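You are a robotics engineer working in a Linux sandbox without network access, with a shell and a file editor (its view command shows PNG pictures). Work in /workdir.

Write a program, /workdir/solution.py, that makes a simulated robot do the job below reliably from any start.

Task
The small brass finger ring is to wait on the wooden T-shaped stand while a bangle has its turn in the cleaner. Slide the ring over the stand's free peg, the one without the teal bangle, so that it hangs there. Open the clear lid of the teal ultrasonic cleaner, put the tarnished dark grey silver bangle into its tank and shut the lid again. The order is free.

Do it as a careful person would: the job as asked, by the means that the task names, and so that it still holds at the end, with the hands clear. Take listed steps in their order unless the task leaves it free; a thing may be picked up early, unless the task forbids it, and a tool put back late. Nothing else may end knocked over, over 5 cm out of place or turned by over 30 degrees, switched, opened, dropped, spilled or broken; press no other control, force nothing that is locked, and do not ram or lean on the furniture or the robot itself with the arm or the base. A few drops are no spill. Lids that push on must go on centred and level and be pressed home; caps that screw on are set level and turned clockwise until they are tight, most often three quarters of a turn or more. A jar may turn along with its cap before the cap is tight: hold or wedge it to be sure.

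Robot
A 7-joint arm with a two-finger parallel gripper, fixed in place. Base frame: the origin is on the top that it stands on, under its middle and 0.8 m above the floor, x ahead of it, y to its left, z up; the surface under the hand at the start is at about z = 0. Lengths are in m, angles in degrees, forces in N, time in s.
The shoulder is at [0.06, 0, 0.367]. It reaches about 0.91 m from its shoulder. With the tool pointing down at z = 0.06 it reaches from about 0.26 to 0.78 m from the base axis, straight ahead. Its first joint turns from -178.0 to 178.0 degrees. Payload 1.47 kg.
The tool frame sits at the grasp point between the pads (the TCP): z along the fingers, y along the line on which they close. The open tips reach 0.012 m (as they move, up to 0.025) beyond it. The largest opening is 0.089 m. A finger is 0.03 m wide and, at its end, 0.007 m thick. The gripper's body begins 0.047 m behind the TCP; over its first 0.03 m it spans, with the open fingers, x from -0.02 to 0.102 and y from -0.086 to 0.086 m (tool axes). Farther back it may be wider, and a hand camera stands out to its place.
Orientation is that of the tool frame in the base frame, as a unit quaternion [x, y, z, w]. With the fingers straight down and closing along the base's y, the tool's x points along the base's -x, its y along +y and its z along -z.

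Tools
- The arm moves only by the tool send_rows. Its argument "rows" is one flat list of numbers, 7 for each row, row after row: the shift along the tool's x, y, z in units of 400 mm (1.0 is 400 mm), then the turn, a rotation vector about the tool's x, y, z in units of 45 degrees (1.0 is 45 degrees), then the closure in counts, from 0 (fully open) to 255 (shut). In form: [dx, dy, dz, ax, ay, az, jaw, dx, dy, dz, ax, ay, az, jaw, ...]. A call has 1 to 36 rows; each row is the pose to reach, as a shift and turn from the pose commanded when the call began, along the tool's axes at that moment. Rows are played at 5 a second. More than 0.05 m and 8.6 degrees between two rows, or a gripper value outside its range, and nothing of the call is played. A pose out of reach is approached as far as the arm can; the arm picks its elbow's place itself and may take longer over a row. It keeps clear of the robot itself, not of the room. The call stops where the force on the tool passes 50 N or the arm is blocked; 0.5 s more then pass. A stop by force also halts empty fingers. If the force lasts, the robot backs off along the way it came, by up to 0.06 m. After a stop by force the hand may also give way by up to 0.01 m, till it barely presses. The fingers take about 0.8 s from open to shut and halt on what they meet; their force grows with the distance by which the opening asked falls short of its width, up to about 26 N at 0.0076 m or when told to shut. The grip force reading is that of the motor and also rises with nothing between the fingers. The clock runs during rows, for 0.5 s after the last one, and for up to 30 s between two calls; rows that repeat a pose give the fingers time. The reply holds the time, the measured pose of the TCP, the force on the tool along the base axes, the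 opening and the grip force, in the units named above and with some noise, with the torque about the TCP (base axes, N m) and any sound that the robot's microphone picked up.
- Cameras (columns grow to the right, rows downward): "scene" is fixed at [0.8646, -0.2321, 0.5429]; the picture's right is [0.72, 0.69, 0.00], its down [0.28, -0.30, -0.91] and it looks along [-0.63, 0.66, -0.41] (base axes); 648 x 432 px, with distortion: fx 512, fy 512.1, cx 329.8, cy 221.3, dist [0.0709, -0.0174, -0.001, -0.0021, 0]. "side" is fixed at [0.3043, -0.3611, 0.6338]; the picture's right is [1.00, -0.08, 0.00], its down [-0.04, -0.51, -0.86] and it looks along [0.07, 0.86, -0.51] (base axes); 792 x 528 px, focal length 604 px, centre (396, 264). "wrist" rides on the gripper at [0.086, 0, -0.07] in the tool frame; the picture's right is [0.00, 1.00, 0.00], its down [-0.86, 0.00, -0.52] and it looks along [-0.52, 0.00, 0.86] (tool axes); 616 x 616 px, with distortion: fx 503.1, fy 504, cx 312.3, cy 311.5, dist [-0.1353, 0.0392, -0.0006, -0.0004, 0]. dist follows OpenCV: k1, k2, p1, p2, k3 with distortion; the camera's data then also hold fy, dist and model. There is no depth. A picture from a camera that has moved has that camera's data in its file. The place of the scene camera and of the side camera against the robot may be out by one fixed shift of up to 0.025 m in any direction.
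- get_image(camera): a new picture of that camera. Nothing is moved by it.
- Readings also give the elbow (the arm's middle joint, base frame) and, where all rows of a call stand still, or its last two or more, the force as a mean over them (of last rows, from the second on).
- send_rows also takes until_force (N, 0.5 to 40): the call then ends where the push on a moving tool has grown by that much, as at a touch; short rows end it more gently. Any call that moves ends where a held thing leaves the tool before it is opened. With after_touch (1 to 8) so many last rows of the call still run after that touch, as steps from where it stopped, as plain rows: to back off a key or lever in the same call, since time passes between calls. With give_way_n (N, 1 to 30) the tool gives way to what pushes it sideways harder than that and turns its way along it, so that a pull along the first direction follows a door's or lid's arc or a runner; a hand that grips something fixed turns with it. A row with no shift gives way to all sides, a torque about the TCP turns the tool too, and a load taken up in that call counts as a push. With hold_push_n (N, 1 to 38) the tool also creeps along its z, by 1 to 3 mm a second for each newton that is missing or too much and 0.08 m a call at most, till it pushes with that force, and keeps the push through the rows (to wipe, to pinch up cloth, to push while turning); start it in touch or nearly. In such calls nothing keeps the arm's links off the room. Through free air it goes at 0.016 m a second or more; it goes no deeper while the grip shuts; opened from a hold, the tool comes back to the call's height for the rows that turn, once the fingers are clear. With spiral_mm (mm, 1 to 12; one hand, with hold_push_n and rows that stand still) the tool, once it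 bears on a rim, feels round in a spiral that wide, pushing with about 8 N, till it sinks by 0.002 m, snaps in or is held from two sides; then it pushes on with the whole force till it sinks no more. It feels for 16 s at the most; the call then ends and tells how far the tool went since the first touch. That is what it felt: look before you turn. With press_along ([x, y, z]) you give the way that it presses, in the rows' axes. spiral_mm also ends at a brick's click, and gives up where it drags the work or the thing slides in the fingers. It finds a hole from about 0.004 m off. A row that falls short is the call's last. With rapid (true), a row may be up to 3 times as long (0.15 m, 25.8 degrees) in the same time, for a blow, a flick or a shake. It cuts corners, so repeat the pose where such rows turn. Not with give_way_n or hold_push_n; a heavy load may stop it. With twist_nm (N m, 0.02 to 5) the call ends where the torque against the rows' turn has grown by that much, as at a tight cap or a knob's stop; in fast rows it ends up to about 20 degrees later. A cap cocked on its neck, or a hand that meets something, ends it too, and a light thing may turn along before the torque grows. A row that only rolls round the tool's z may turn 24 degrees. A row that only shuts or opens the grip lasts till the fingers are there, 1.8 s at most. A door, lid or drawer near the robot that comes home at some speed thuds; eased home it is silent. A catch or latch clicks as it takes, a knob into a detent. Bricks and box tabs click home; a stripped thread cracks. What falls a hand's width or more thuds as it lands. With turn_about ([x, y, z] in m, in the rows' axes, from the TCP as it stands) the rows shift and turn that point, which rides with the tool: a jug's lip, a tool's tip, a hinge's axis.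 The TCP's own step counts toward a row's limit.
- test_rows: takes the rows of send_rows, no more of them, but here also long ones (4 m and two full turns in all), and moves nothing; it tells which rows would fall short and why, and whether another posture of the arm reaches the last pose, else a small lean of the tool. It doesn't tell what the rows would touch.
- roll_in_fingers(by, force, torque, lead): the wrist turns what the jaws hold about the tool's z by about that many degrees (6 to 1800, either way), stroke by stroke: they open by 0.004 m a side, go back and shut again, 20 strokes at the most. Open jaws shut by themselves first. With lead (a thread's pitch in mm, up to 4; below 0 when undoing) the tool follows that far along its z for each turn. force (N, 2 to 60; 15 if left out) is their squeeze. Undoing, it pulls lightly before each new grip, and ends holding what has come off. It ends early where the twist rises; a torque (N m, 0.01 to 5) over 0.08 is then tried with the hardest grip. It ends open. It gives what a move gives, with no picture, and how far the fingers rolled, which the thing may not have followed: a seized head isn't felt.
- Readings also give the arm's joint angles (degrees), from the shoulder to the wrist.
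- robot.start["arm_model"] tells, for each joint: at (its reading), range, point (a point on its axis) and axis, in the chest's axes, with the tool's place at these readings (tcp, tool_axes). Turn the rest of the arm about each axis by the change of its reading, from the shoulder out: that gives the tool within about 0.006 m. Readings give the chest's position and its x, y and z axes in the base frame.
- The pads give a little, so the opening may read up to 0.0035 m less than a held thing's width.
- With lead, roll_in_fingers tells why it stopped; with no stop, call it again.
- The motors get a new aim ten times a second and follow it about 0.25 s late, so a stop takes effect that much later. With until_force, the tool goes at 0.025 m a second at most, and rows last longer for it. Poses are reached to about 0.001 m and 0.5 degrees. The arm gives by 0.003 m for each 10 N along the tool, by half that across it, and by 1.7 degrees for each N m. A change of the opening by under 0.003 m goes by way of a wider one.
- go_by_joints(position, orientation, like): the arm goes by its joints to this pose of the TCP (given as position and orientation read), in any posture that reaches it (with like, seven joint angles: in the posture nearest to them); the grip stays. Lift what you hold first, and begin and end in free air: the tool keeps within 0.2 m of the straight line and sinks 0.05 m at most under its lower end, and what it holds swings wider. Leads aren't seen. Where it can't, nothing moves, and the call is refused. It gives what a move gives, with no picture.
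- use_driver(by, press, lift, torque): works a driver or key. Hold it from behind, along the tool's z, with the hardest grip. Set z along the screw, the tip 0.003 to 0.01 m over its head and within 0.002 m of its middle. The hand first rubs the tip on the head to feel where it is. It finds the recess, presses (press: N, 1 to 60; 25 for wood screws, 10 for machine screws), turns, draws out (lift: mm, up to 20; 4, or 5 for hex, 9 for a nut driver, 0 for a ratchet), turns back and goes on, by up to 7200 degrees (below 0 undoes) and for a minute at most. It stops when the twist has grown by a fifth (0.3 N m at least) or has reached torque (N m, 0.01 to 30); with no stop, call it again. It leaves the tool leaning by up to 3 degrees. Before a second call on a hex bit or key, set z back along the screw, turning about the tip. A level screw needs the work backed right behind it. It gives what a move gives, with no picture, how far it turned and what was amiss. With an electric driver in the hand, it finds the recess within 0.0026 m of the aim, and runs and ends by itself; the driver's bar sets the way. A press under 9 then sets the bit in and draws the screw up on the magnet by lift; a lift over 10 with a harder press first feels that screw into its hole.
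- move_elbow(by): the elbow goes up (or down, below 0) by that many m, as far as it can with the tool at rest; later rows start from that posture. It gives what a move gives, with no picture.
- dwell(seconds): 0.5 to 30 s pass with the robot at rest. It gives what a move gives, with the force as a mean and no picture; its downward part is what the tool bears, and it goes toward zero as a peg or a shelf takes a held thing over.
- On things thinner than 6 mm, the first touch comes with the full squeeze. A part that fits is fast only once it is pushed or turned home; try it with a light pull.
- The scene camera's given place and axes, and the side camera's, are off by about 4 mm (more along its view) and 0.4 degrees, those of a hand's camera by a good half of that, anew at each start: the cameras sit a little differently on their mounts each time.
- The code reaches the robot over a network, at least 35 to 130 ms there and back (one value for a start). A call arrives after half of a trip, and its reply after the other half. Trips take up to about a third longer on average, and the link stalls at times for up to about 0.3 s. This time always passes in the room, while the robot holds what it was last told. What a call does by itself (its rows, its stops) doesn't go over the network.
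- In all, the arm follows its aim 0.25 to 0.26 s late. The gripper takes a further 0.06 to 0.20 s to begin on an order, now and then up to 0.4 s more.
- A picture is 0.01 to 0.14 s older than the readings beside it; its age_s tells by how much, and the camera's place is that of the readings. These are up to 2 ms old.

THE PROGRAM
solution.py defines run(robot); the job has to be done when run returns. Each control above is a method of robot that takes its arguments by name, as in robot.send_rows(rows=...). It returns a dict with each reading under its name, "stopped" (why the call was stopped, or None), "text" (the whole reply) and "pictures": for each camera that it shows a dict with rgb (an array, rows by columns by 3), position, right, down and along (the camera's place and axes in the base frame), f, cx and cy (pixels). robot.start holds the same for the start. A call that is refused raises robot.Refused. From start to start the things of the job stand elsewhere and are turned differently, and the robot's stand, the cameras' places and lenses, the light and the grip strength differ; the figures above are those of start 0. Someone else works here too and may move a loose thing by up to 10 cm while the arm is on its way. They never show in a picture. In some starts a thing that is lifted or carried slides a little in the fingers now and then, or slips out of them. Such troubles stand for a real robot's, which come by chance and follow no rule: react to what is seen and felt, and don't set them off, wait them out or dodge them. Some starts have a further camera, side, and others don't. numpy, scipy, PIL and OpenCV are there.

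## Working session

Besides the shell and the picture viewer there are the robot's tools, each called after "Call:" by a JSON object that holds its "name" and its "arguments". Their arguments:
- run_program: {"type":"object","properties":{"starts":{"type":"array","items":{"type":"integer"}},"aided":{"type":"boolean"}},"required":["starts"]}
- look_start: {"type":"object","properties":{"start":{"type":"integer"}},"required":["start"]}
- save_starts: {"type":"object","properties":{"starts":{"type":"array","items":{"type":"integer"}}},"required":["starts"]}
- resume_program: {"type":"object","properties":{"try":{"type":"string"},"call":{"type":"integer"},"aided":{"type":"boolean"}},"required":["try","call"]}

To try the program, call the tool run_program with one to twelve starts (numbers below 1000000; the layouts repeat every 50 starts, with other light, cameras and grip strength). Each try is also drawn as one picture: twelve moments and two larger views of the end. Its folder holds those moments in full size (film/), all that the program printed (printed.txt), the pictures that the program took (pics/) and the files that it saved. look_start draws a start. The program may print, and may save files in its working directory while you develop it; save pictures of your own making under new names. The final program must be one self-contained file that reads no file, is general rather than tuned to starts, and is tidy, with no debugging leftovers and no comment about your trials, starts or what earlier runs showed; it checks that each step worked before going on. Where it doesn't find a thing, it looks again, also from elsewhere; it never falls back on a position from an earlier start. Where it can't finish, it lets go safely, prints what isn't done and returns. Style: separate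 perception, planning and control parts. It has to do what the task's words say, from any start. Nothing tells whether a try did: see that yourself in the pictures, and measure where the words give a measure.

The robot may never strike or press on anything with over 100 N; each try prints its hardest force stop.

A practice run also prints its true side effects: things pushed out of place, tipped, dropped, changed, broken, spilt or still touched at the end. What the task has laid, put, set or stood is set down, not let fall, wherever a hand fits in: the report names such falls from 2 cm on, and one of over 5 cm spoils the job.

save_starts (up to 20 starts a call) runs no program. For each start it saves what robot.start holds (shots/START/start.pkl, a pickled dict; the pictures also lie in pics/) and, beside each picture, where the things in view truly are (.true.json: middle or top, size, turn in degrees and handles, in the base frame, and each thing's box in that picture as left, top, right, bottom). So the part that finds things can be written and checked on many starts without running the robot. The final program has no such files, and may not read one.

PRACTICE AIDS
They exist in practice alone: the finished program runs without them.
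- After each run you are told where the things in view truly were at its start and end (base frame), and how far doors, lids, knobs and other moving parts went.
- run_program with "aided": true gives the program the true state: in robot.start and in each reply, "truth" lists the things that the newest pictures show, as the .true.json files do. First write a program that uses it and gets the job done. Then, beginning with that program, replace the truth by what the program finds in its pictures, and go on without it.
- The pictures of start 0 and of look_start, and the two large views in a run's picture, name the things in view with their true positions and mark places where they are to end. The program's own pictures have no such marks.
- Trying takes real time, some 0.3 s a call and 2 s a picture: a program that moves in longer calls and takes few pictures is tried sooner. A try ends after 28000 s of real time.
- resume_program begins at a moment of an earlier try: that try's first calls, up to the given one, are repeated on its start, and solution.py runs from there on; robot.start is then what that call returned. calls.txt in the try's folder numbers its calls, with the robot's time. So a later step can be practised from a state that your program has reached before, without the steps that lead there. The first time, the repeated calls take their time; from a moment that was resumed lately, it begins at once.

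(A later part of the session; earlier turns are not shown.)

Call:
{"name": "run_program", "arguments": {"starts": [4,5,7,9,15,18,20,22,26,27,28,29]}}

```text
start 4: the program ran to its end; ended at 897 s after 477 calls; force stops 0; side effects: none; picture: runs/030_start4/film.png
truly, at the start (base frame, m): grimy brass ring middle [0.317, 0.087, 0.002], turned -86.0 degrees; right peg of the stand top [0.447, 0.43, 0.215], turned 0.0 degrees; cleaner's lid middle [0.56, 0.358, 0.095], turned to -0.0 degrees (shut 0.0, open 100.0); grimy silver bangle middle [0.427, -0.021, 0.002], turned -73.0 degrees; cleaner's tank top [0.56, 0.36, 0.035], turned 0.0 degrees; enamelled bangle middle [0.343, 0.444, 0.191], turned 0.0 degrees; engraved barrel bead middle [0.164, 0.356, 0.006], turned -65.0 degrees; engraved barrel bead middle [0.136, 0.339, 0.005], turned 99.0 degrees; wire hoop middle [0.122, 0.412, 0.004], turned 62.0 degrees; spiral bead earring middle [0.199, 0.392, 0.006], turned 0.0 degrees; abalone shell middle [0.154, 0.457, 0.008], turned 0.0 degrees; wire hoop middle [0.123, 0.413, 0.003], turned 80.0 degrees; brooch needle middle [0.17, 0.383, 0.002], turned to -0.0 degrees (shut 0.0, open 120.0); zigzag tube bead middle [0.133, 0.325, 0.004], turned 71.0 degrees; wire hoop middle [0.122, 0.411, 0.002], turned 65.0 degrees; zigzag tube bead middle [0.145, 0.322, 0.004], turned -173.0 degrees
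truly, at the end (base frame, m): grimy brass ring middle [0.448, 0.365, 0.002], turned 165.0 degrees; right peg of the stand top [0.447, 0.431, 0.215], turned 0.0 degrees; cleaner's lid middle [0.56, 0.358, 0.095], turned to -0.0 degrees (shut 0.0, open 100.0); grimy silver bangle middle [0.564, 0.36, 0.038], turned -44.0 degrees; cleaner's tank top [0.56, 0.36, 0.035], turned 0.0 degrees; ultrasonic cleaner middle [0.56, 0.341, 0.046], turned 0.0 degrees; cleaner's time key middle [0.52, 0.28, 0.035], slid to -0.0 (shut 0.0, open 0.002); cleaner's start key middle [0.6, 0.28, 0.035], slid to -0.0 (shut 0.0, open 0.002); enamelled bangle middle [0.343, 0.443, 0.191], turned 0.0 degrees; display stand middle [0.393, 0.44, 0.114], turned 0.0 degrees; UV lamp middle [0.775, 0.38, 0.036], turned 0.0 degrees; ultrasonic cleaner cord middle [0.562, 0.519, 0.011]; UV lamp's start key middle [0.815, 0.35, 0.073], slid to -0.0 (shut 0.0, open 0.002); ultrasonic cleaner plug middle [0.57, 0.598, 0.08], turned 0.0 degrees; UV lamp's drawer middle [0.775, 0.355, 0.018], slid to 0.0 (shut 0.0, open 0.085); resin bezel pendant middle [0.71, 0.163, 0.002], turned 0.0 degrees
truly, parts that move: cleaner's lid turns from 0 (shut) to 100 (open) degrees: -0 at the start, -0 to 97.9 on the way, -0 at the end; brooch needle turns from 0 (shut) to 120 (open) degrees: -0 at the start, -0 to -0 on the way, -0 at the end; threaded glass bead turns from -152 (shut) to 168 (open) degrees: -0 at the start, -0 to -0 on the way, -0 at the end; cleaner's time key slides from 0 (shut) to 2 (open) mm: -0 at the start, -0 to -0 on the way, -0 at the end; earring hook turns from -100 (shut) to 100 (open) degrees: -0 at the start, -0 to -0 on the way, -0 at the end; cleaner's start key slides from 0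 (shut) to 2 (open) mm: -0 at the start, -0 to -0 on the way, -0 at the end; UV lamp's start key slides from 0 (shut) to 2 (open) mm: -0 at the start, -0 to -0 on the way, -0 at the end; UV lamp's drawer slides from 0 (shut) to 85 (open) mm: 0 at the start, 0 to 0 on the way, 0 at the end
move: stopped in row 7: the held thing left the tool; the commanded pose is now the measured one
hang_ring: the ring has not got to the rim
check_hold: the ring slipped out of the fingers
hang_ring: the fingertips landed on something beside the ring
hang_ring: the fingertips landed on something beside the ring
hang_ring: there is no clear way to where the hand has to go
hang_ring: there is no clear way to where the hand has to go
hang_ring: there is no clear way to where the hand has to go
pick: there is no clear way to where the hand has to go
hang_ring: there is no clear way to where the hand has to go
hang_ring: there is no clear way to where the hand has to go
hang_ring: there is no clear way to where the hand has to go
hang_ring: there is no clear way to where the hand has to go
hang_ring: there is no clear way to where the hand has to go
hang_ring: there is no clear way to where the hand has to go
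Not done: hanging the ring on the stand

start 5: the program ran to its end; ended at 286 s after 150 calls; force stops 0; side effects: none; picture: runs/030_start5/film.png
truly, at the start (base frame, m): grimy brass ring middle [0.58, 0.084, 0.002], turned -144.0 degrees; right peg of the stand top [0.397, 0.43, 0.215], turned 0.0 degrees; cleaner's lid middle [0.51, 0.358, 0.095], turned to -0.0 degrees (shut 0.0, open 100.0); grimy silver bangle middle [0.431, 0.057, 0.002], turned 170.0 degrees; cleaner's tank top [0.51, 0.36, 0.035], turned 0.0 degrees; enamelled bangle middle [0.293, 0.444, 0.191], turned 0.0 degrees; findings dish middle [0.29, 0.16, 0.014], turned 0.0 degrees; cleaner's time key middle [0.47, 0.28, 0.035], slid to -0.0 (shut 0.0, open 0.002); ear wire middle [0.361, 0.125, 0.001], turned 64.0 degrees; small wooden bead middle [0.256, 0.227, 0.002], turned 155.0 degrees; beaded ball middle [0.204, 0.26, 0.011], turned 32.0 degrees; cleaner's start key middle [0.55, 0.28, 0.035], slid to -0.0 (shut 0.0, open 0.002); display stand middle [0.343, 0.44, 0.114], turned 0.0 degrees; silver thread spool middle [0.159, 0.187, 0.012], turned -178.0 degrees; ear wire middle [0.245, 0.304, 0.001], turned -127.0 degrees; crochet bead middle [0.166, 0.244, 0.013], turned 8.0 degrees
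truly, at the end (base frame, m): grimy brass ring middle [0.397, 0.427, 0.208], turned -171.0 degrees; right peg of the stand top [0.398, 0.43, 0.215], turned 0.0 degrees; cleaner's lid middle [0.51, 0.358, 0.095], turned to -0.0 degrees (shut 0.0, open 100.0); grimy silver bangle middle [0.51, 0.36, 0.038], turned -175.0 degrees; cleaner's tank top [0.51, 0.36, 0.035], turned 0.0 degrees; ultrasonic cleaner middle [0.51, 0.341, 0.046], turned 0.0 degrees; cleaner's time key middle [0.47, 0.28, 0.035], slid to -0.0 (shut 0.0, open 0.002); cleaner's start key middle [0.55, 0.28, 0.035], slid to -0.0 (shut 0.0, open 0.002); enamelled bangle middle [0.293, 0.444, 0.191], turned 0.0 degrees; display stand middle [0.343, 0.44, 0.114], turned 0.0 degrees; UV lamp middle [0.725, 0.38, 0.036], turned 0.0 degrees; ultrasonic cleaner cord middle [0.512, 0.519, 0.011]; UV lamp's start key middle [0.765, 0.35, 0.073], slid to -0.0 (shut 0.0, open 0.002); ultrasonic cleaner plug middle [0.52, 0.598, 0.08], turned 0.0 degrees; UV lamp's drawer middle [0.725, 0.355, 0.018], slid to 0.0 (shut 0.0, open 0.085); resin bezel pendant middle [0.66, 0.163, 0.002], turned 0.0 degrees
truly, parts that move: cleaner's lid turns from 0 (shut) to 100 (open) degrees: -0 at the start, -0 to 97.5 on the way, -0 at the end; cleaner's time key slides from 0 (shut) to 2 (open) mm: -0 at the start, -0 to -0 on the way, -0 at the end; cleaner's start key slides from 0 (shut) to 2 (open) mm: -0 at the start, -0 to -0 on the way, -0 at the end; earring hook turns from -100 (shut) to 100 (open) degrees: -0 at the start, -0 to -0 on the way, -0 at the end; UV lamp's start key slides from 0 (shut) to 2 (open) mm: -0 at the start, -0 to -0 on the way, -0 at the end; UV lamp's drawer slides from 0 (shut) to 85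 (open) mm: 0 at the start, 0 to 0 on the way, 0 at the end
The job is done.

start 7: the program ran to its end; ended at 388 s after 213 calls; force stops 0; side effects: none; picture: runs/030_start7/film.png
truly, at the start (base frame, m): grimy brass ring middle [0.602, 0.113, 0.002], turned -177.0 degrees; right peg of the stand top [0.447, 0.43, 0.215], turned 0.0 degrees; cleaner's lid middle [0.56, 0.358, 0.095], turned to -0.0 degrees (shut 0.0, open 100.0); grimy silver bangle middle [0.399, 0.285, 0.002], turned 135.0 degrees; cleaner's tank top [0.56, 0.36, 0.035], turned 0.0 degrees; ear wire middle [0.411, 0.125, 0.001], turned 64.0 degrees; findings dish middle [0.34, 0.16, 0.014], turned 0.0 degrees; small glass bead middle [0.286, 0.166, 0.002], turned 168.0 degrees
truly, at the end (base frame, m): grimy brass ring middle [0.448, 0.427, 0.208], turned 172.0 degrees; right peg of the stand top [0.448, 0.43, 0.215], turned 0.0 degrees; cleaner's lid middle [0.56, 0.358, 0.095], turned to -0.0 degrees (shut 0.0, open 100.0); grimy silver bangle middle [0.561, 0.359, 0.038], turned 21.0 degrees; cleaner's tank top [0.56, 0.36, 0.035], turned 0.0 degrees; ultrasonic cleaner middle [0.56, 0.341, 0.046], turned 0.0 degrees; cleaner's start key middle [0.6, 0.28, 0.035], slid to -0.0 (shut 0.0, open 0.002); cleaner's time key middle [0.52, 0.28, 0.035], slid to -0.0 (shut 0.0, open 0.002); enamelled bangle middle [0.343, 0.444, 0.191], turned 0.0 degrees; display stand middle [0.393, 0.44, 0.114], turned 0.0 degrees; UV lamp middle [0.775, 0.38, 0.036], turned 0.0 degrees; ultrasonic cleaner cord middle [0.562, 0.519, 0.011]; UV lamp's start key middle [0.815, 0.35, 0.073], slid to -0.0 (shut 0.0, open 0.002); UV lamp's drawer middle [0.775, 0.355, 0.018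], slid to 0.0 (shut 0.0, open 0.085); ultrasonic cleaner plug middle [0.57, 0.598, 0.08], turned 0.0 degrees; resin bezel pendant middle [0.71, 0.163, 0.002], turned 0.0 degrees
truly, parts that move: cleaner's lid turns from 0 (shut) to 100 (open) degrees: -0 at the start, -0 to 97.5 on the way, -0 at the end; cleaner's time key slides from 0 (shut) to 2 (open) mm: -0 at the start, -0 to -0 on the way, -0 at the end; cleaner's start key slides from 0 (shut) to 2 (open) mm: -0 at the start, -0 to -0 on the way, -0 at the end; earring hook turns from -100 (shut) to 100 (open) degrees: -0 at the start, -0 to -0 on the way, -0 at the end; UV lamp's start key slides from 0 (shut) to 2 (open) mm: -0 at the start, -0 to -0 on the way, -0 at the end; UV lamp's drawer slides from 0 (shut) to 85 (open) mm: 0 at the start, 0 to 0 on the way, 0 at the end
load_bangle: stopped in row 11: the held thing left the tool; the commanded pose is now the measured one
check_hold: the bangle slipped out of the fingers
load_bangle: stopped in row 5: the held thing left the tool; the commanded pose is now the measured one
check_hold: the bangle slipped out of the fingers
The job is done.

start 9: the program ran to its end; ended at 287 s after 155 calls; force stops 0; side effects: none; picture: runs/030_start9/film.png
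truly, at the start (base frame, m): grimy brass ring middle [0.726, 0.233, 0.002], turned 82.0 degrees; right peg of the stand top [0.497, 0.43, 0.215], turned 0.0 degrees; cleaner's lid middle [0.61, 0.358, 0.095], turned to -0.0 degrees (shut 0.0, open 100.0); grimy silver bangle middle [0.682, 0.13, 0.002], turned -161.0 degrees; cleaner's tank top [0.61, 0.36, 0.035], turned 0.0 degrees; ear wire middle [0.461, 0.125, 0.001], turned 64.0 degrees; findings dish middle [0.39, 0.16, 0.014], turned 0.0 degrees
truly, at the end (base frame, m): grimy brass ring middle [0.498, 0.425, 0.208], turned -177.0 degrees; right peg of the stand top [0.498, 0.43, 0.215], turned 0.0 degrees; cleaner's lid middle [0.61, 0.358, 0.095], turned to -0.0 degrees (shut 0.0, open 100.0); grimy silver bangle middle [0.611, 0.36, 0.038], turned -161.0 degrees; cleaner's tank top [0.61, 0.36, 0.035], turned 0.0 degrees; ultrasonic cleaner middle [0.61, 0.341, 0.046], turned 0.0 degrees; cleaner's start key middle [0.65, 0.28, 0.035], slid to -0.0 (shut 0.0, open 0.002); cleaner's time key middle [0.57, 0.28, 0.035], slid to -0.0 (shut 0.0, open 0.002); enamelled bangle middle [0.393, 0.444, 0.191], turned 0.0 degrees; display stand middle [0.443, 0.44, 0.114], turned 0.0 degrees; UV lamp middle [0.825, 0.38, 0.036], turned 0.0 degrees; ultrasonic cleaner cord middle [0.612, 0.519, 0.011]; UV lamp's start key middle [0.865, 0.35, 0.073], slid to -0.0 (shut 0.0, open 0.002); UV lamp's drawer middle [0.825, 0.355, 0.018], slid to 0.0 (shut 0.0, open 0.085); ultrasonic cleaner plug middle [0.62, 0.598, 0.08], turned 0.0 degrees; resin bezel pendant middle [0.76, 0.163, 0.002], turned 0.0 degrees
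truly, parts that move: cleaner's lid turns from 0 (shut) to 100 (open) degrees: -0 at the start, -0 to 98.7 on the way, -0 at the end; cleaner's time key slides from 0 (shut) to 2 (open) mm: -0 at the start, -0 to -0 on the way, -0 at the end; threaded glass bead turns from -152 (shut) to 168 (open) degrees: -0 at the start, -0 to -0 on the way, -0 at the end; earring hook turns from -100 (shut) to 100 (open) degrees: -0 at the start, -0 to -0 on the way, -0 at the end; cleaner's start key slides from 0 (shut) to 2 (open) mm: -0 at the start, -0 to -0 on the way, -0 at the end; UV lamp's start key slides from 0 (shut) to 2 (open) mm: -0 at the start, -0 to -0 on the way, -0 at the end; UV lamp's drawer slides from 0 (shut) to 85 (open) mm: 0 at the start, 0 to 0 on the way, 0 at the end; polisher's switch turns from -10 (shut) to 10 (open) degrees: -10 at the start, -10 to -10 on the way, -10 at the end
The job is done.

start 15: the program ran to its end; ended at 297 s after 157 calls; force stops 0; side effects: none; picture: runs/030_start15/film.png
truly, at the start (base frame, m): grimy brass ring middle [0.611, 0.053, 0.002], turned 13.0 degrees; right peg of the stand top [0.447, 0.43, 0.215], turned 0.0 degrees; cleaner's lid middle [0.56, 0.358, 0.095], turned to -0.0 degrees (shut 0.0, open 100.0); grimy silver bangle middle [0.469, 0.138, 0.002], turned -178.0 degrees; cleaner's tank top [0.56, 0.36, 0.035], turned 0.0 degrees; enamelled bangle middle [0.343, 0.444, 0.191], turned 0.0 degrees; findings dish middle [0.34, 0.16, 0.014], turned 0.0 degrees
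truly, at the end (base frame, m): grimy brass ring middle [0.448, 0.427, 0.208], turned -10.0 degrees; right peg of the stand top [0.447, 0.43, 0.215], turned 0.0 degrees; cleaner's lid middle [0.56, 0.358, 0.095], turned to -0.0 degrees (shut 0.0, open 100.0); grimy silver bangle middle [0.56, 0.358, 0.038], turned -148.0 degrees; cleaner's tank top [0.56, 0.36, 0.035], turned 0.0 degrees; ultrasonic cleaner middle [0.56, 0.341, 0.046], turned 0.0 degrees; cleaner's time key middle [0.52, 0.28, 0.035], slid to -0.0 (shut 0.0, open 0.002); cleaner's start key middle [0.6, 0.28, 0.035], slid to -0.0 (shut 0.0, open 0.002); enamelled bangle middle [0.343, 0.444, 0.191], turned 0.0 degrees; display stand middle [0.393, 0.44, 0.114], turned 0.0 degrees; UV lamp middle [0.775, 0.38, 0.036], turned 0.0 degrees; ultrasonic cleaner cord middle [0.562, 0.519, 0.011]; UV lamp's start key middle [0.815, 0.35, 0.073], slid to -0.0 (shut 0.0, open 0.002); ultrasonic cleaner plug middle [0.57, 0.598, 0.08], turned 0.0 degrees; UV lamp's drawer middle [0.775, 0.355, 0.018], slid to 0.0 (shut 0.0, open 0.085); resin bezel pendant middle [0.71, 0.163, 0.002], turned 0.0 degrees
truly, parts that move: cleaner's lid turns from 0 (shut) to 100 (open) degrees: -0 at the start, -0 to 98.5 on the way, -0 at the end; cleaner's time key slides from 0 (shut) to 2 (open) mm: -0 at the start, -0 to -0 on the way, -0 at the end; cleaner's start key slides from 0 (shut) to 2 (open) mm: -0 at the start, -0 to -0 on the way, -0 at the end; earring hook turns from -100 (shut) to 100 (open) degrees: -0 at the start, -0 to -0 on the way, -0 at the end; pliers handle turns from 0 (shut) to 26 (open) degrees: -0 at the start, -0 to -0 on the way, -0 at the end; brooch needle turns from 0 (shut) to 120 (open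) degrees: -0 at the start, -0 to -0 on the way, -0 at the end; threaded crystal bead turns from -149 (shut) to 171 (open) degrees: 0 at the start, 0 to 0 on the way, 0 at the end; UV lamp's start key slides from 0 (shut) to 2 (open) mm: -0 at the start, -0 to -0 on the way, -0 at the end
The job is done.

start 18: the program ran to its end; ended at 448 s after 251 calls; force stops 0; side effects: none; picture: runs/030_start18/film.png
truly, at the start (base frame, m): grimy brass ring middle [0.452, 0.17, 0.002], turned 94.0 degrees; right peg of the stand top [0.447, 0.43, 0.215], turned 0.0 degrees; cleaner's lid middle [0.56, 0.358, 0.095], turned to -0.0 degrees (shut 0.0, open 100.0); grimy silver bangle middle [0.503, 0.046, 0.002], turned -115.0 degrees; cleaner's tank top [0.56, 0.36, 0.035], turned 0.0 degrees; ear wire middle [0.411, 0.125, 0.001], turned 64.0 degrees; findings dish middle [0.34, 0.16, 0.014], turned 0.0 degrees; small glass bead middle [0.286, 0.166, 0.002], turned 168.0 degrees
truly, at the end (base frame, m): grimy brass ring middle [0.448, 0.429, 0.208], turned -7.0 degrees; right peg of the stand top [0.447, 0.43, 0.215], turned 0.0 degrees; cleaner's lid middle [0.56, 0.358, 0.095], turned to -0.0 degrees (shut 0.0, open 100.0); grimy silver bangle middle [0.562, 0.361, 0.038], turned -100.0 degrees; cleaner's tank top [0.56, 0.36, 0.035], turned 0.0 degrees; ultrasonic cleaner middle [0.56, 0.341, 0.046], turned 0.0 degrees; cleaner's start key middle [0.6, 0.28, 0.035], slid to -0.0 (shut 0.0, open 0.002); cleaner's time key middle [0.52, 0.28, 0.035], slid to -0.0 (shut 0.0, open 0.002); enamelled bangle middle [0.343, 0.444, 0.191], turned 0.0 degrees; display stand middle [0.393, 0.44, 0.114], turned 0.0 degrees; UV lamp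 middle [0.775, 0.38, 0.036], turned 0.0 degrees; ultrasonic cleaner cord middle [0.562, 0.519, 0.011]; UV lamp's start key middle [0.815, 0.35, 0.073], slid to -0.0 (shut 0.0, open 0.002); ultrasonic cleaner plug middle [0.57, 0.598, 0.08], turned 0.0 degrees; UV lamp's drawer middle [0.775, 0.355, 0.018], slid to 0.0 (shut 0.0, open 0.085); resin bezel pendant middle [0.71, 0.163, 0.002], turned 0.0 degrees
truly, parts that move: cleaner's lid turns from 0 (shut) to 100 (open) degrees: -0 at the start, -0 to 97.6 on the way, -0 at the end; cleaner's time key slides from 0 (shut) to 2 (open) mm: -0 at the start, -0 to -0 on the way, -0 at the end; cleaner's start key slides from 0 (shut) to 2 (open) mm: -0 at the start, -0 to -0 on the way, -0 at the end; earring hook turns from -100 (shut) to 100 (open) degrees: -0 at the start, -0 to -0 on the way, -0 at the end; UV lamp's start key slides from 0 (shut) to 2 (open) mm: -0 at the start, -0 to -0 on the way, -0 at the end; UV lamp's drawer slides from 0 (shut) to 85 (open) mm: 0 at the start, 0 to 0 on the way, 0 at the end
hang_ring: stopped in row 7: the held thing left the tool; the commanded pose is now the measured one
check_hold: the ring slipped out of the fingers
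hang_ring: stopped in row 6: the held thing left the tool; the commanded pose is now the measured one
check_hold: the ring slipped out of the fingers
hang_ring: stopped in row 4: the held thing left the tool; the commanded pose is now the measured one
check_hold: the ring slipped out of the fingers
The job is done.

start 20: the program ran to its end; ended at 289 s after 156 calls; force stops 0; side effects: none; picture: runs/030_start20/film.png
truly, at the start (base frame, m): grimy brass ring middle [0.273, 0.073, 0.002], turned 156.0 degrees; right peg of the stand top [0.397, 0.43, 0.215], turned 0.0 degrees; cleaner's lid middle [0.51, 0.358, 0.095], turned to -0.0 degrees (shut 0.0, open 100.0); grimy silver bangle middle [0.443, 0.063, 0.002], turned -4.0 degrees; cleaner's tank top [0.51, 0.36, 0.035], turned 0.0 degrees; ear wire middle [0.361, 0.125, 0.001], turned 64.0 degrees; findings dish middle [0.29, 0.16, 0.014], turned 0.0 degrees; cleaner's time key middle [0.47, 0.28, 0.035], slid to -0.0 (shut 0.0, open 0.002); cleaner's start key middle [0.55, 0.28, 0.035], slid to -0.0 (shut 0.0, open 0.002)
truly, at the end (base frame, m): grimy brass ring middle [0.398, 0.428, 0.208], turned -171.0 degrees; right peg of the stand top [0.398, 0.43, 0.215], turned 0.0 degrees; cleaner's lid middle [0.51, 0.358, 0.095], turned to -0.0 degrees (shut 0.0, open 100.0); grimy silver bangle middle [0.509, 0.359, 0.038], turned 11.0 degrees; cleaner's tank top [0.51, 0.36, 0.035], turned 0.0 degrees; ultrasonic cleaner middle [0.51, 0.341, 0.046], turned 0.0 degrees; cleaner's time key middle [0.47, 0.28, 0.035], slid to -0.0 (shut 0.0, open 0.002); cleaner's start key middle [0.55, 0.28, 0.035], slid to -0.0 (shut 0.0, open 0.002); enamelled bangle middle [0.293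, 0.444, 0.191], turned 0.0 degrees; display stand middle [0.343, 0.44, 0.114], turned 0.0 degrees; UV lamp middle [0.725, 0.38, 0.036], turned 0.0 degrees; ultrasonic cleaner cord middle [0.512, 0.519, 0.011]; UV lamp's start key middle [0.765, 0.35, 0.073], slid to -0.0 (shut 0.0, open 0.002); ultrasonic cleaner plug middle [0.52, 0.598, 0.08], turned 0.0 degrees; UV lamp's drawer middle [0.725, 0.355, 0.018], slid to 0.0 (shut 0.0, open 0.085); resin bezel pendant middle [0.66, 0.163, 0.002], turned 0.0 degrees
truly, parts that move: cleaner's lid turns from 0 (shut) to 100 (open) degrees: -0 at the start, -0 to 98.8 on the way, -0 at the end; cleaner's time key slides from 0 (shut) to 2 (open) mm: -0 at the start, -0 to -0 on the way, -0 at the end; cleaner's start key slides from 0 (shut) to 2 (open) mm: -0 at the start, -0 to -0 on the way, -0 at the end; UV lamp's start key slides from 0 (shut) to 2 (open) mm: -0 at the start, -0 to -0 on the way, -0 at the end; UV lamp's drawer slides from 0 (shut) to 85 (open) mm: 0 at the start, 0 to 0 on the way, 0 at the end; earring hook turns from -100 (shut) to 100 (open) degrees: -0 at the start, -0 to -0 on the way, -0 at the end; organiser lid turns from 0 (shut) to 178 (open) degrees: -0 at the start, -0 to -0 on the way, -0 at the end
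The job is done.

start 22: the program ran to its end; ended at 337 s after 185 calls; force stops 0; side effects: none; picture: runs/030_start22/film.png
truly, at the start (base frame, m): grimy brass ring middle [0.63, 0.198, 0.002], turned -74.0 degrees; right peg of the stand top [0.447, 0.43, 0.215], turned 0.0 degrees; cleaner's lid middle [0.56, 0.358, 0.095], turned to -0.0 degrees (shut 0.0, open 100.0); grimy silver bangle middle [0.576, 0.061, 0.002], turned -113.0 degrees; cleaner's tank top [0.56, 0.36, 0.035], turned 0.0 degrees
truly, at the end (base frame, m): grimy brass ring middle [0.447, 0.43, 0.208], turned 6.0 degrees; right peg of the stand top [0.448, 0.43, 0.215], turned 0.0 degrees; cleaner's lid middle [0.56, 0.358, 0.095], turned to -0.0 degrees (shut 0.0, open 100.0); grimy silver bangle middle [0.56, 0.359, 0.038], turned -113.0 degrees; cleaner's tank top [0.56, 0.36, 0.035], turned 0.0 degrees; ultrasonic cleaner middle [0.56, 0.341, 0.046], turned 0.0 degrees; cleaner's start key middle [0.6, 0.28, 0.035], slid to -0.0 (shut 0.0, open 0.002); cleaner's time key middle [0.52, 0.28, 0.035], slid to -0.0 (shut 0.0, open 0.002); enamelled bangle middle [0.343, 0.444, 0.191], turned 0.0 degrees; display stand middle [0.393, 0.44, 0.114], turned 0.0 degrees; UV lamp middle [0.775, 0.38, 0.036], turned 0.0 degrees; ultrasonic cleaner cord middle [0.562, 0.519, 0.011]; UV lamp's start key middle [0.815, 0.35, 0.073], slid to -0.0 (shut 0.0, open 0.002); ultrasonic cleaner plug middle [0.57, 0.598, 0.08], turned 0.0 degrees; UV lamp's drawer middle [0.775, 0.355, 0.018], slid to 0.0 (shut 0.0, open 0.085); resin bezel pendant middle [0.71, 0.163, 0.002], turned 0.0 degrees
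truly, parts that move: cleaner's lid turns from 0 (shut) to 100 (open) degrees: -0 at the start, -0 to 98 on the way, -0 at the end; cleaner's time key slides from 0 (shut) to 2 (open) mm: -0 at the start, -0 to -0 on the way, -0 at the end; cleaner's start key slides from 0 (shut) to 2 (open) mm: -0 at the start, -0 to -0 on the way, -0 at the end; earring hook turns from -100 (shut) to 100 (open) degrees: -0 at the start, -0 to -0 on the way, -0 at the end; UV lamp's start key slides from 0 (shut) to 2 (open) mm: -0 at the start, -0 to -0 on the way, -0 at the end; UV lamp's drawer slides from 0 (shut) to 85 (open) mm: 0 at the start, 0 to 0 on the way, 0 at the end; polisher's switch turns from -10 (shut) to 10 (open) degrees: -10 at the start, -10 to -10 on the way, -10 at the end
load_bangle: stopped in row 4: the held thing left the tool; the commanded pose is now the measured one
check_hold: the bangle slipped out of the fingers
The job is done.

start 26: the program ran to its end; ended at 274 s after 150 calls; force stops 0; side effects: none; picture: runs/030_start26/film.png
truly, at the start (base frame, m): grimy brass ring middle [0.644, 0.174, 0.002], turned 92.0 degrees; right peg of the stand top [0.497, 0.43, 0.215], turned 0.0 degrees; cleaner's lid middle [0.61, 0.358, 0.095], turned to -0.0 degrees (shut 0.0, open 100.0); grimy silver bangle middle [0.685, 0.112, 0.002], turned -141.0 degrees; cleaner's tank top [0.61, 0.36, 0.035], turned 0.0 degrees; enamelled bangle middle [0.393, 0.444, 0.191], turned 0.0 degrees; display stand middle [0.443, 0.44, 0.114], turned 0.0 degrees; beaded ball middle [0.304, 0.26, 0.011], turned 32.0 degrees; findings dish middle [0.39, 0.16, 0.014], turned 0.0 degrees; small wooden bead middle [0.356, 0.227, 0.002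], turned 155.0 degrees; cleaner's time key middle [0.57, 0.28, 0.035], slid to -0.0 (shut 0.0, open 0.002); small wooden bead middle [0.339, 0.253, 0.002], turned 104.0 degrees; ear wire middle [0.345, 0.304, 0.001], turned -127.0 degrees; small glass bead middle [0.366, 0.332, 0.002], turned -21.0 degrees; ear wire middle [0.335, 0.227, 0.001], turned -140.0 degrees; crochet bead middle [0.266, 0.244, 0.013], turned 8.0 degrees
truly, at the end (base frame, m): grimy brass ring middle [0.497, 0.426, 0.208], turned 180.0 degrees; right peg of the stand top [0.498, 0.43, 0.215], turned 0.0 degrees; cleaner's lid middle [0.61, 0.358, 0.095], turned to -0.0 degrees (shut 0.0, open 100.0); grimy silver bangle middle [0.611, 0.36, 0.038], turned -126.0 degrees; cleaner's tank top [0.61, 0.36, 0.035], turned 0.0 degrees; ultrasonic cleaner middle [0.61, 0.341, 0.046], turned 0.0 degrees; cleaner's start key middle [0.65, 0.28, 0.035], slid to -0.0 (shut 0.0, open 0.002); cleaner's time key middle [0.57, 0.28, 0.035], slid to -0.0 (shut 0.0, open 0.002); enamelled bangle middle [0.393, 0.444, 0.191], turned 0.0 degrees; display stand middle [0.443, 0.44, 0.114], turned 0.0 degrees; UV lamp middle [0.825, 0.38, 0.036], turned 0.0 degrees; ultrasonic cleaner cord middle [0.612, 0.519, 0.011]; UV lamp's start key middle [0.865, 0.35, 0.073], slid to -0.0 (shut 0.0, open 0.002); ultrasonic cleaner plug middle [0.62, 0.598, 0.08], turned 0.0 degrees; UV lamp's drawer middle [0.825, 0.355, 0.018], slid to 0.0 (shut 0.0, open 0.085); resin bezel pendant middle [0.76, 0.163, 0.002], turned 0.0 degrees
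truly, parts that move: cleaner's lid turns from 0 (shut) to 100 (open) degrees: -0 at the start, -0 to 98 on the way, -0 at the end; cleaner's time key slides from 0 (shut) to 2 (open) mm: -0 at the start, -0 to -0 on the way, -0 at the end; earring hook turns from -100 (shut) to 100 (open) degrees: -0 at the start, -0 to -0 on the way, -0 at the end; cleaner's start key slides from 0 (shut) to 2 (open) mm: -0 at the start, -0 to -0 on the way, -0 at the end; UV lamp's start key slides from 0 (shut) to 2 (open) mm: -0 at the start, -0 to -0 on the way, -0 at the end; UV lamp's drawer slides from 0 (shut) to 85 (open) mm: 0 at the start, 0 to 0 on the way, 0 at the end; polisher's switch turns from -10 (shut) to 10 (open) degrees: -10 at the start, -10 to -10 on the way, -10 at the end
The job is done.

start 27: the program ran to its end; ended at 272 s after 144 calls; force stops 0; side effects: none; picture: runs/030_start27/film.png
truly, at the start (base frame, m): grimy brass ring middle [0.508, 0.043, 0.002], turned 72.0 degrees; right peg of the stand top [0.447, 0.43, 0.215], turned 0.0 degrees; cleaner's lid middle [0.56, 0.358, 0.095], turned to -0.0 degrees (shut 0.0, open 100.0); grimy silver bangle middle [0.49, 0.127, 0.002], turned 78.0 degrees; cleaner's tank top [0.56, 0.36, 0.035], turned 0.0 degrees; enamelled bangle middle [0.343, 0.444, 0.191], turned 0.0 degrees; cleaner's time key middle [0.52, 0.28, 0.035], slid to -0.0 (shut 0.0, open 0.002)
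truly, at the end (base frame, m): grimy brass ring middle [0.447, 0.43, 0.208], turned 177.0 degrees; right peg of the stand top [0.447, 0.43, 0.215], turned 0.0 degrees; cleaner's lid middle [0.56, 0.358, 0.095], turned to -0.0 degrees (shut 0.0, open 100.0); grimy silver bangle middle [0.56, 0.358, 0.038], turned 78.0 degrees; cleaner's tank top [0.56, 0.36, 0.035], turned 0.0 degrees; ultrasonic cleaner middle [0.56, 0.341, 0.046], turned 0.0 degrees; cleaner's time key middle [0.52, 0.28, 0.035], slid to -0.0 (shut 0.0, open 0.002); cleaner's start key middle [0.6, 0.28, 0.035], slid to -0.0 (shut 0.0, open 0.002); enamelled bangle middle [0.343, 0.444, 0.191], turned 0.0 degrees; display stand middle [0.393, 0.44, 0.114], turned 0.0 degrees; UV lamp middle [0.775, 0.38, 0.036], turned 0.0 degrees; ultrasonic cleaner cord middle [0.562, 0.519, 0.011]; UV lamp's start key middle [0.815, 0.35, 0.073], slid to -0.0 (shut 0.0, open 0.002); ultrasonic cleaner plug middle [0.57, 0.598, 0.08], turned 0.0 degrees; UV lamp's drawer middle [0.775, 0.355, 0.018], slid to 0.0 (shut 0.0, open 0.085); resin bezel pendant middle [0.71, 0.163, 0.002], turned 0.0 degrees
truly, parts that move: cleaner's lid turns from 0 (shut) to 100 (open) degrees: -0 at the start, -0 to 97.8 on the way, -0 at the end; cleaner's time key slides from 0 (shut) to 2 (open) mm: -0 at the start, -0 to -0 on the way, -0 at the end; cleaner's start key slides from 0 (shut) to 2 (open) mm: -0 at the start, -0 to -0 on the way, -0 at the end; earring hook turns from -100 (shut) to 100 (open) degrees: -0 at the start, -0 to -0 on the way, -0 at the end; UV lamp's start key slides from 0 (shut) to 2 (open) mm: -0 at the start, -0 to -0 on the way, -0 at the end; UV lamp's drawer slides from 0 (shut) to 85 (open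) mm: 0 at the start, 0 to 0 on the way, 0 at the end
The job is done.

start 28: the program ran to its end; ended at 281 s after 150 calls; force stops 0; side effects: none; picture: runs/030_start28/film.png
truly, at the start (base frame, m): grimy brass ring middle [0.656, 0.08, 0.002], turned 126.0 degrees; right peg of the stand top [0.497, 0.43, 0.215], turned 0.0 degrees; cleaner's lid middle [0.61, 0.358, 0.095], turned to -0.0 degrees (shut 0.0, open 100.0); grimy silver bangle middle [0.441, -0.009, 0.002], turned -48.0 degrees; cleaner's tank top [0.61, 0.36, 0.035], turned 0.0 degrees; enamelled bangle middle [0.393, 0.444, 0.191], turned 0.0 degrees; findings dish middle [0.39, 0.16, 0.014], turned 0.0 degrees; silver thread spool middle [0.259, 0.187, 0.012], turned -178.0 degrees; small glass bead middle [0.336, 0.166, 0.002], turned 168.0 degrees; small wooden bead middle [0.319, 0.152, 0.002], turned -113.0 degrees; small wooden bead middle [0.317, 0.167, 0.002], turned 80.0 degrees; ear wire middle [0.291, 0.147, 0.001], turned 98.0 degrees; small glass bead middle [0.265, 0.151, 0.002], turned -86.0 degrees; crochet bead middle [0.266, 0.244, 0.013], turned 8.0 degrees; beaded ball middle [0.304, 0.26, 0.011], turned 32.0 degrees; wire hoop middle [0.296, 0.214, 0.0], turned 138.0 degrees
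truly, at the end (base frame, m): grimy brass ring middle [0.498, 0.428, 0.208], turned -175.0 degrees; right peg of the stand top [0.498, 0.43, 0.215], turned 0.0 degrees; cleaner's lid middle [0.61, 0.358, 0.095], turned to -0.0 degrees (shut 0.0, open 100.0); grimy silver bangle middle [0.61, 0.359, 0.038], turned -33.0 degrees; cleaner's tank top [0.61, 0.36, 0.035], turned 0.0 degrees; ultrasonic cleaner middle [0.61, 0.341, 0.046], turned 0.0 degrees; cleaner's start key middle [0.65, 0.28, 0.035], slid to -0.0 (shut 0.0, open 0.002); cleaner's time key middle [0.57, 0.28, 0.035], slid to -0.0 (shut 0.0, open 0.002); enamelled bangle middle [0.393, 0.444, 0.191], turned 0.0 degrees; display stand middle [0.443, 0.44, 0.114], turned 0.0 degrees; UV lamp middle [0.825, 0.38, 0.036], turned 0.0 degrees; ultrasonic cleaner cord middle [0.612, 0.519, 0.011]; UV lamp's start key middle [0.865, 0.35, 0.073], slid to -0.0 (shut 0.0, open 0.002); UV lamp's drawer middle [0.825, 0.355, 0.018], slid to 0.0 (shut 0.0, open 0.085); ultrasonic cleaner plug middle [0.62, 0.598, 0.08], turned 0.0 degrees; resin bezel pendant middle [0.76, 0.163, 0.002], turned 0.0 degrees
truly, parts that move: cleaner's lid turns from 0 (shut) to 100 (open) degrees: -0 at the start, -0 to 97.5 on the way, -0 at the end; earring hook turns from -100 (shut) to 100 (open) degrees: -0 at the start, -0 to -0 on the way, -0 at the end; cleaner's time key slides from 0 (shut) to 2 (open) mm: -0 at the start, -0 to -0 on the way, -0 at the end; cleaner's start key slides from 0 (shut) to 2 (open) mm: -0 at the start, -0 to -0 on the way, -0 at the end; UV lamp's start key slides from 0 (shut) to 2 (open) mm: -0 at the start, -0 to -0 on the way, -0 at the end; UV lamp's drawer slides from 0 (shut) to 85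 (open) mm: 0 at the start, 0 to 0 on the way, 0 at the end; top drawer unit drawer slides from 0 (shut) to 455 (open) mm: 0 at the start, 0 to 0 on the way, 0 at the end; polisher's switch turns from -10 (shut) to 10 (open) degrees: -10 at the start, -10 to -10 on the way, -10 at the end
The job is done.

start 29: the program ran to its end; ended at 279 s after 151 calls; force stops 0; side effects: none; picture: runs/030_start29/film.png
truly, at the start (base frame, m): grimy brass ring middle [0.408, 0.074, 0.002], turned -157.0 degrees; right peg of the stand top [0.447, 0.43, 0.215], turned 0.0 degrees; cleaner's lid middle [0.56, 0.358, 0.095], turned to -0.0 degrees (shut 0.0, open 100.0); grimy silver bangle middle [0.539, 0.079, 0.002], turned 121.0 degrees; ear wire middle [0.411, 0.125, 0.001], turned 64.0 degrees; findings dish middle [0.34, 0.16, 0.014], turned 0.0 degrees; small glass bead middle [0.286, 0.166, 0.002], turned 168.0 degrees
truly, at the end (base frame, m): grimy brass ring middle [0.447, 0.427, 0.208], turned 179.0 degrees; right peg of the stand top [0.448, 0.43, 0.215], turned 0.0 degrees; cleaner's lid middle [0.56, 0.358, 0.095], turned to -0.0 degrees (shut 0.0, open 100.0); grimy silver bangle middle [0.561, 0.359, 0.038], turned 136.0 degrees; cleaner's tank top [0.56, 0.36, 0.035], turned 0.0 degrees; ultrasonic cleaner middle [0.56, 0.341, 0.046], turned 0.0 degrees; cleaner's time key middle [0.52, 0.28, 0.035], slid to -0.0 (shut 0.0, open 0.002); cleaner's start key middle [0.6, 0.28, 0.035], slid to -0.0 (shut 0.0, open 0.002); enamelled bangle middle [0.343, 0.444, 0.191], turned 0.0 degrees; display stand middle [0.393, 0.44, 0.114], turned 0.0 degrees; UV lamp middle [0.775, 0.38, 0.036], turned 0.0 degrees; ultrasonic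 cleaner cord middle [0.562, 0.519, 0.011]; UV lamp's start key middle [0.815, 0.35, 0.073], slid to -0.0 (shut 0.0, open 0.002); ultrasonic cleaner plug middle [0.57, 0.598, 0.08], turned 0.0 degrees; UV lamp's drawer middle [0.775, 0.355, 0.018], slid to 0.0 (shut 0.0, open 0.085); resin bezel pendant middle [0.71, 0.163, 0.002], turned 0.0 degrees
truly, parts that move: cleaner's lid turns from 0 (shut) to 100 (open) degrees: -0 at the start, -0 to 98.1 on the way, -0 at the end; cleaner's time key slides from 0 (shut) to 2 (open) mm: -0 at the start, -0 to -0 on the way, -0 at the end; cleaner's start key slides from 0 (shut) to 2 (open) mm: -0 at the start, -0 to -0 on the way, -0 at the end; earring hook turns from -100 (shut) to 100 (open) degrees: -0 at the start, -0 to -0 on the way, -0 at the end; UV lamp's start key slides from 0 (shut) to 2 (open) mm: -0 at the start, -0 to -0 on the way, -0 at the end; UV lamp's drawer slides from 0 (shut) to 85 (open) mm: 0 at the start, 0 to 0 on the way, 0 at the end
The job is done.
```

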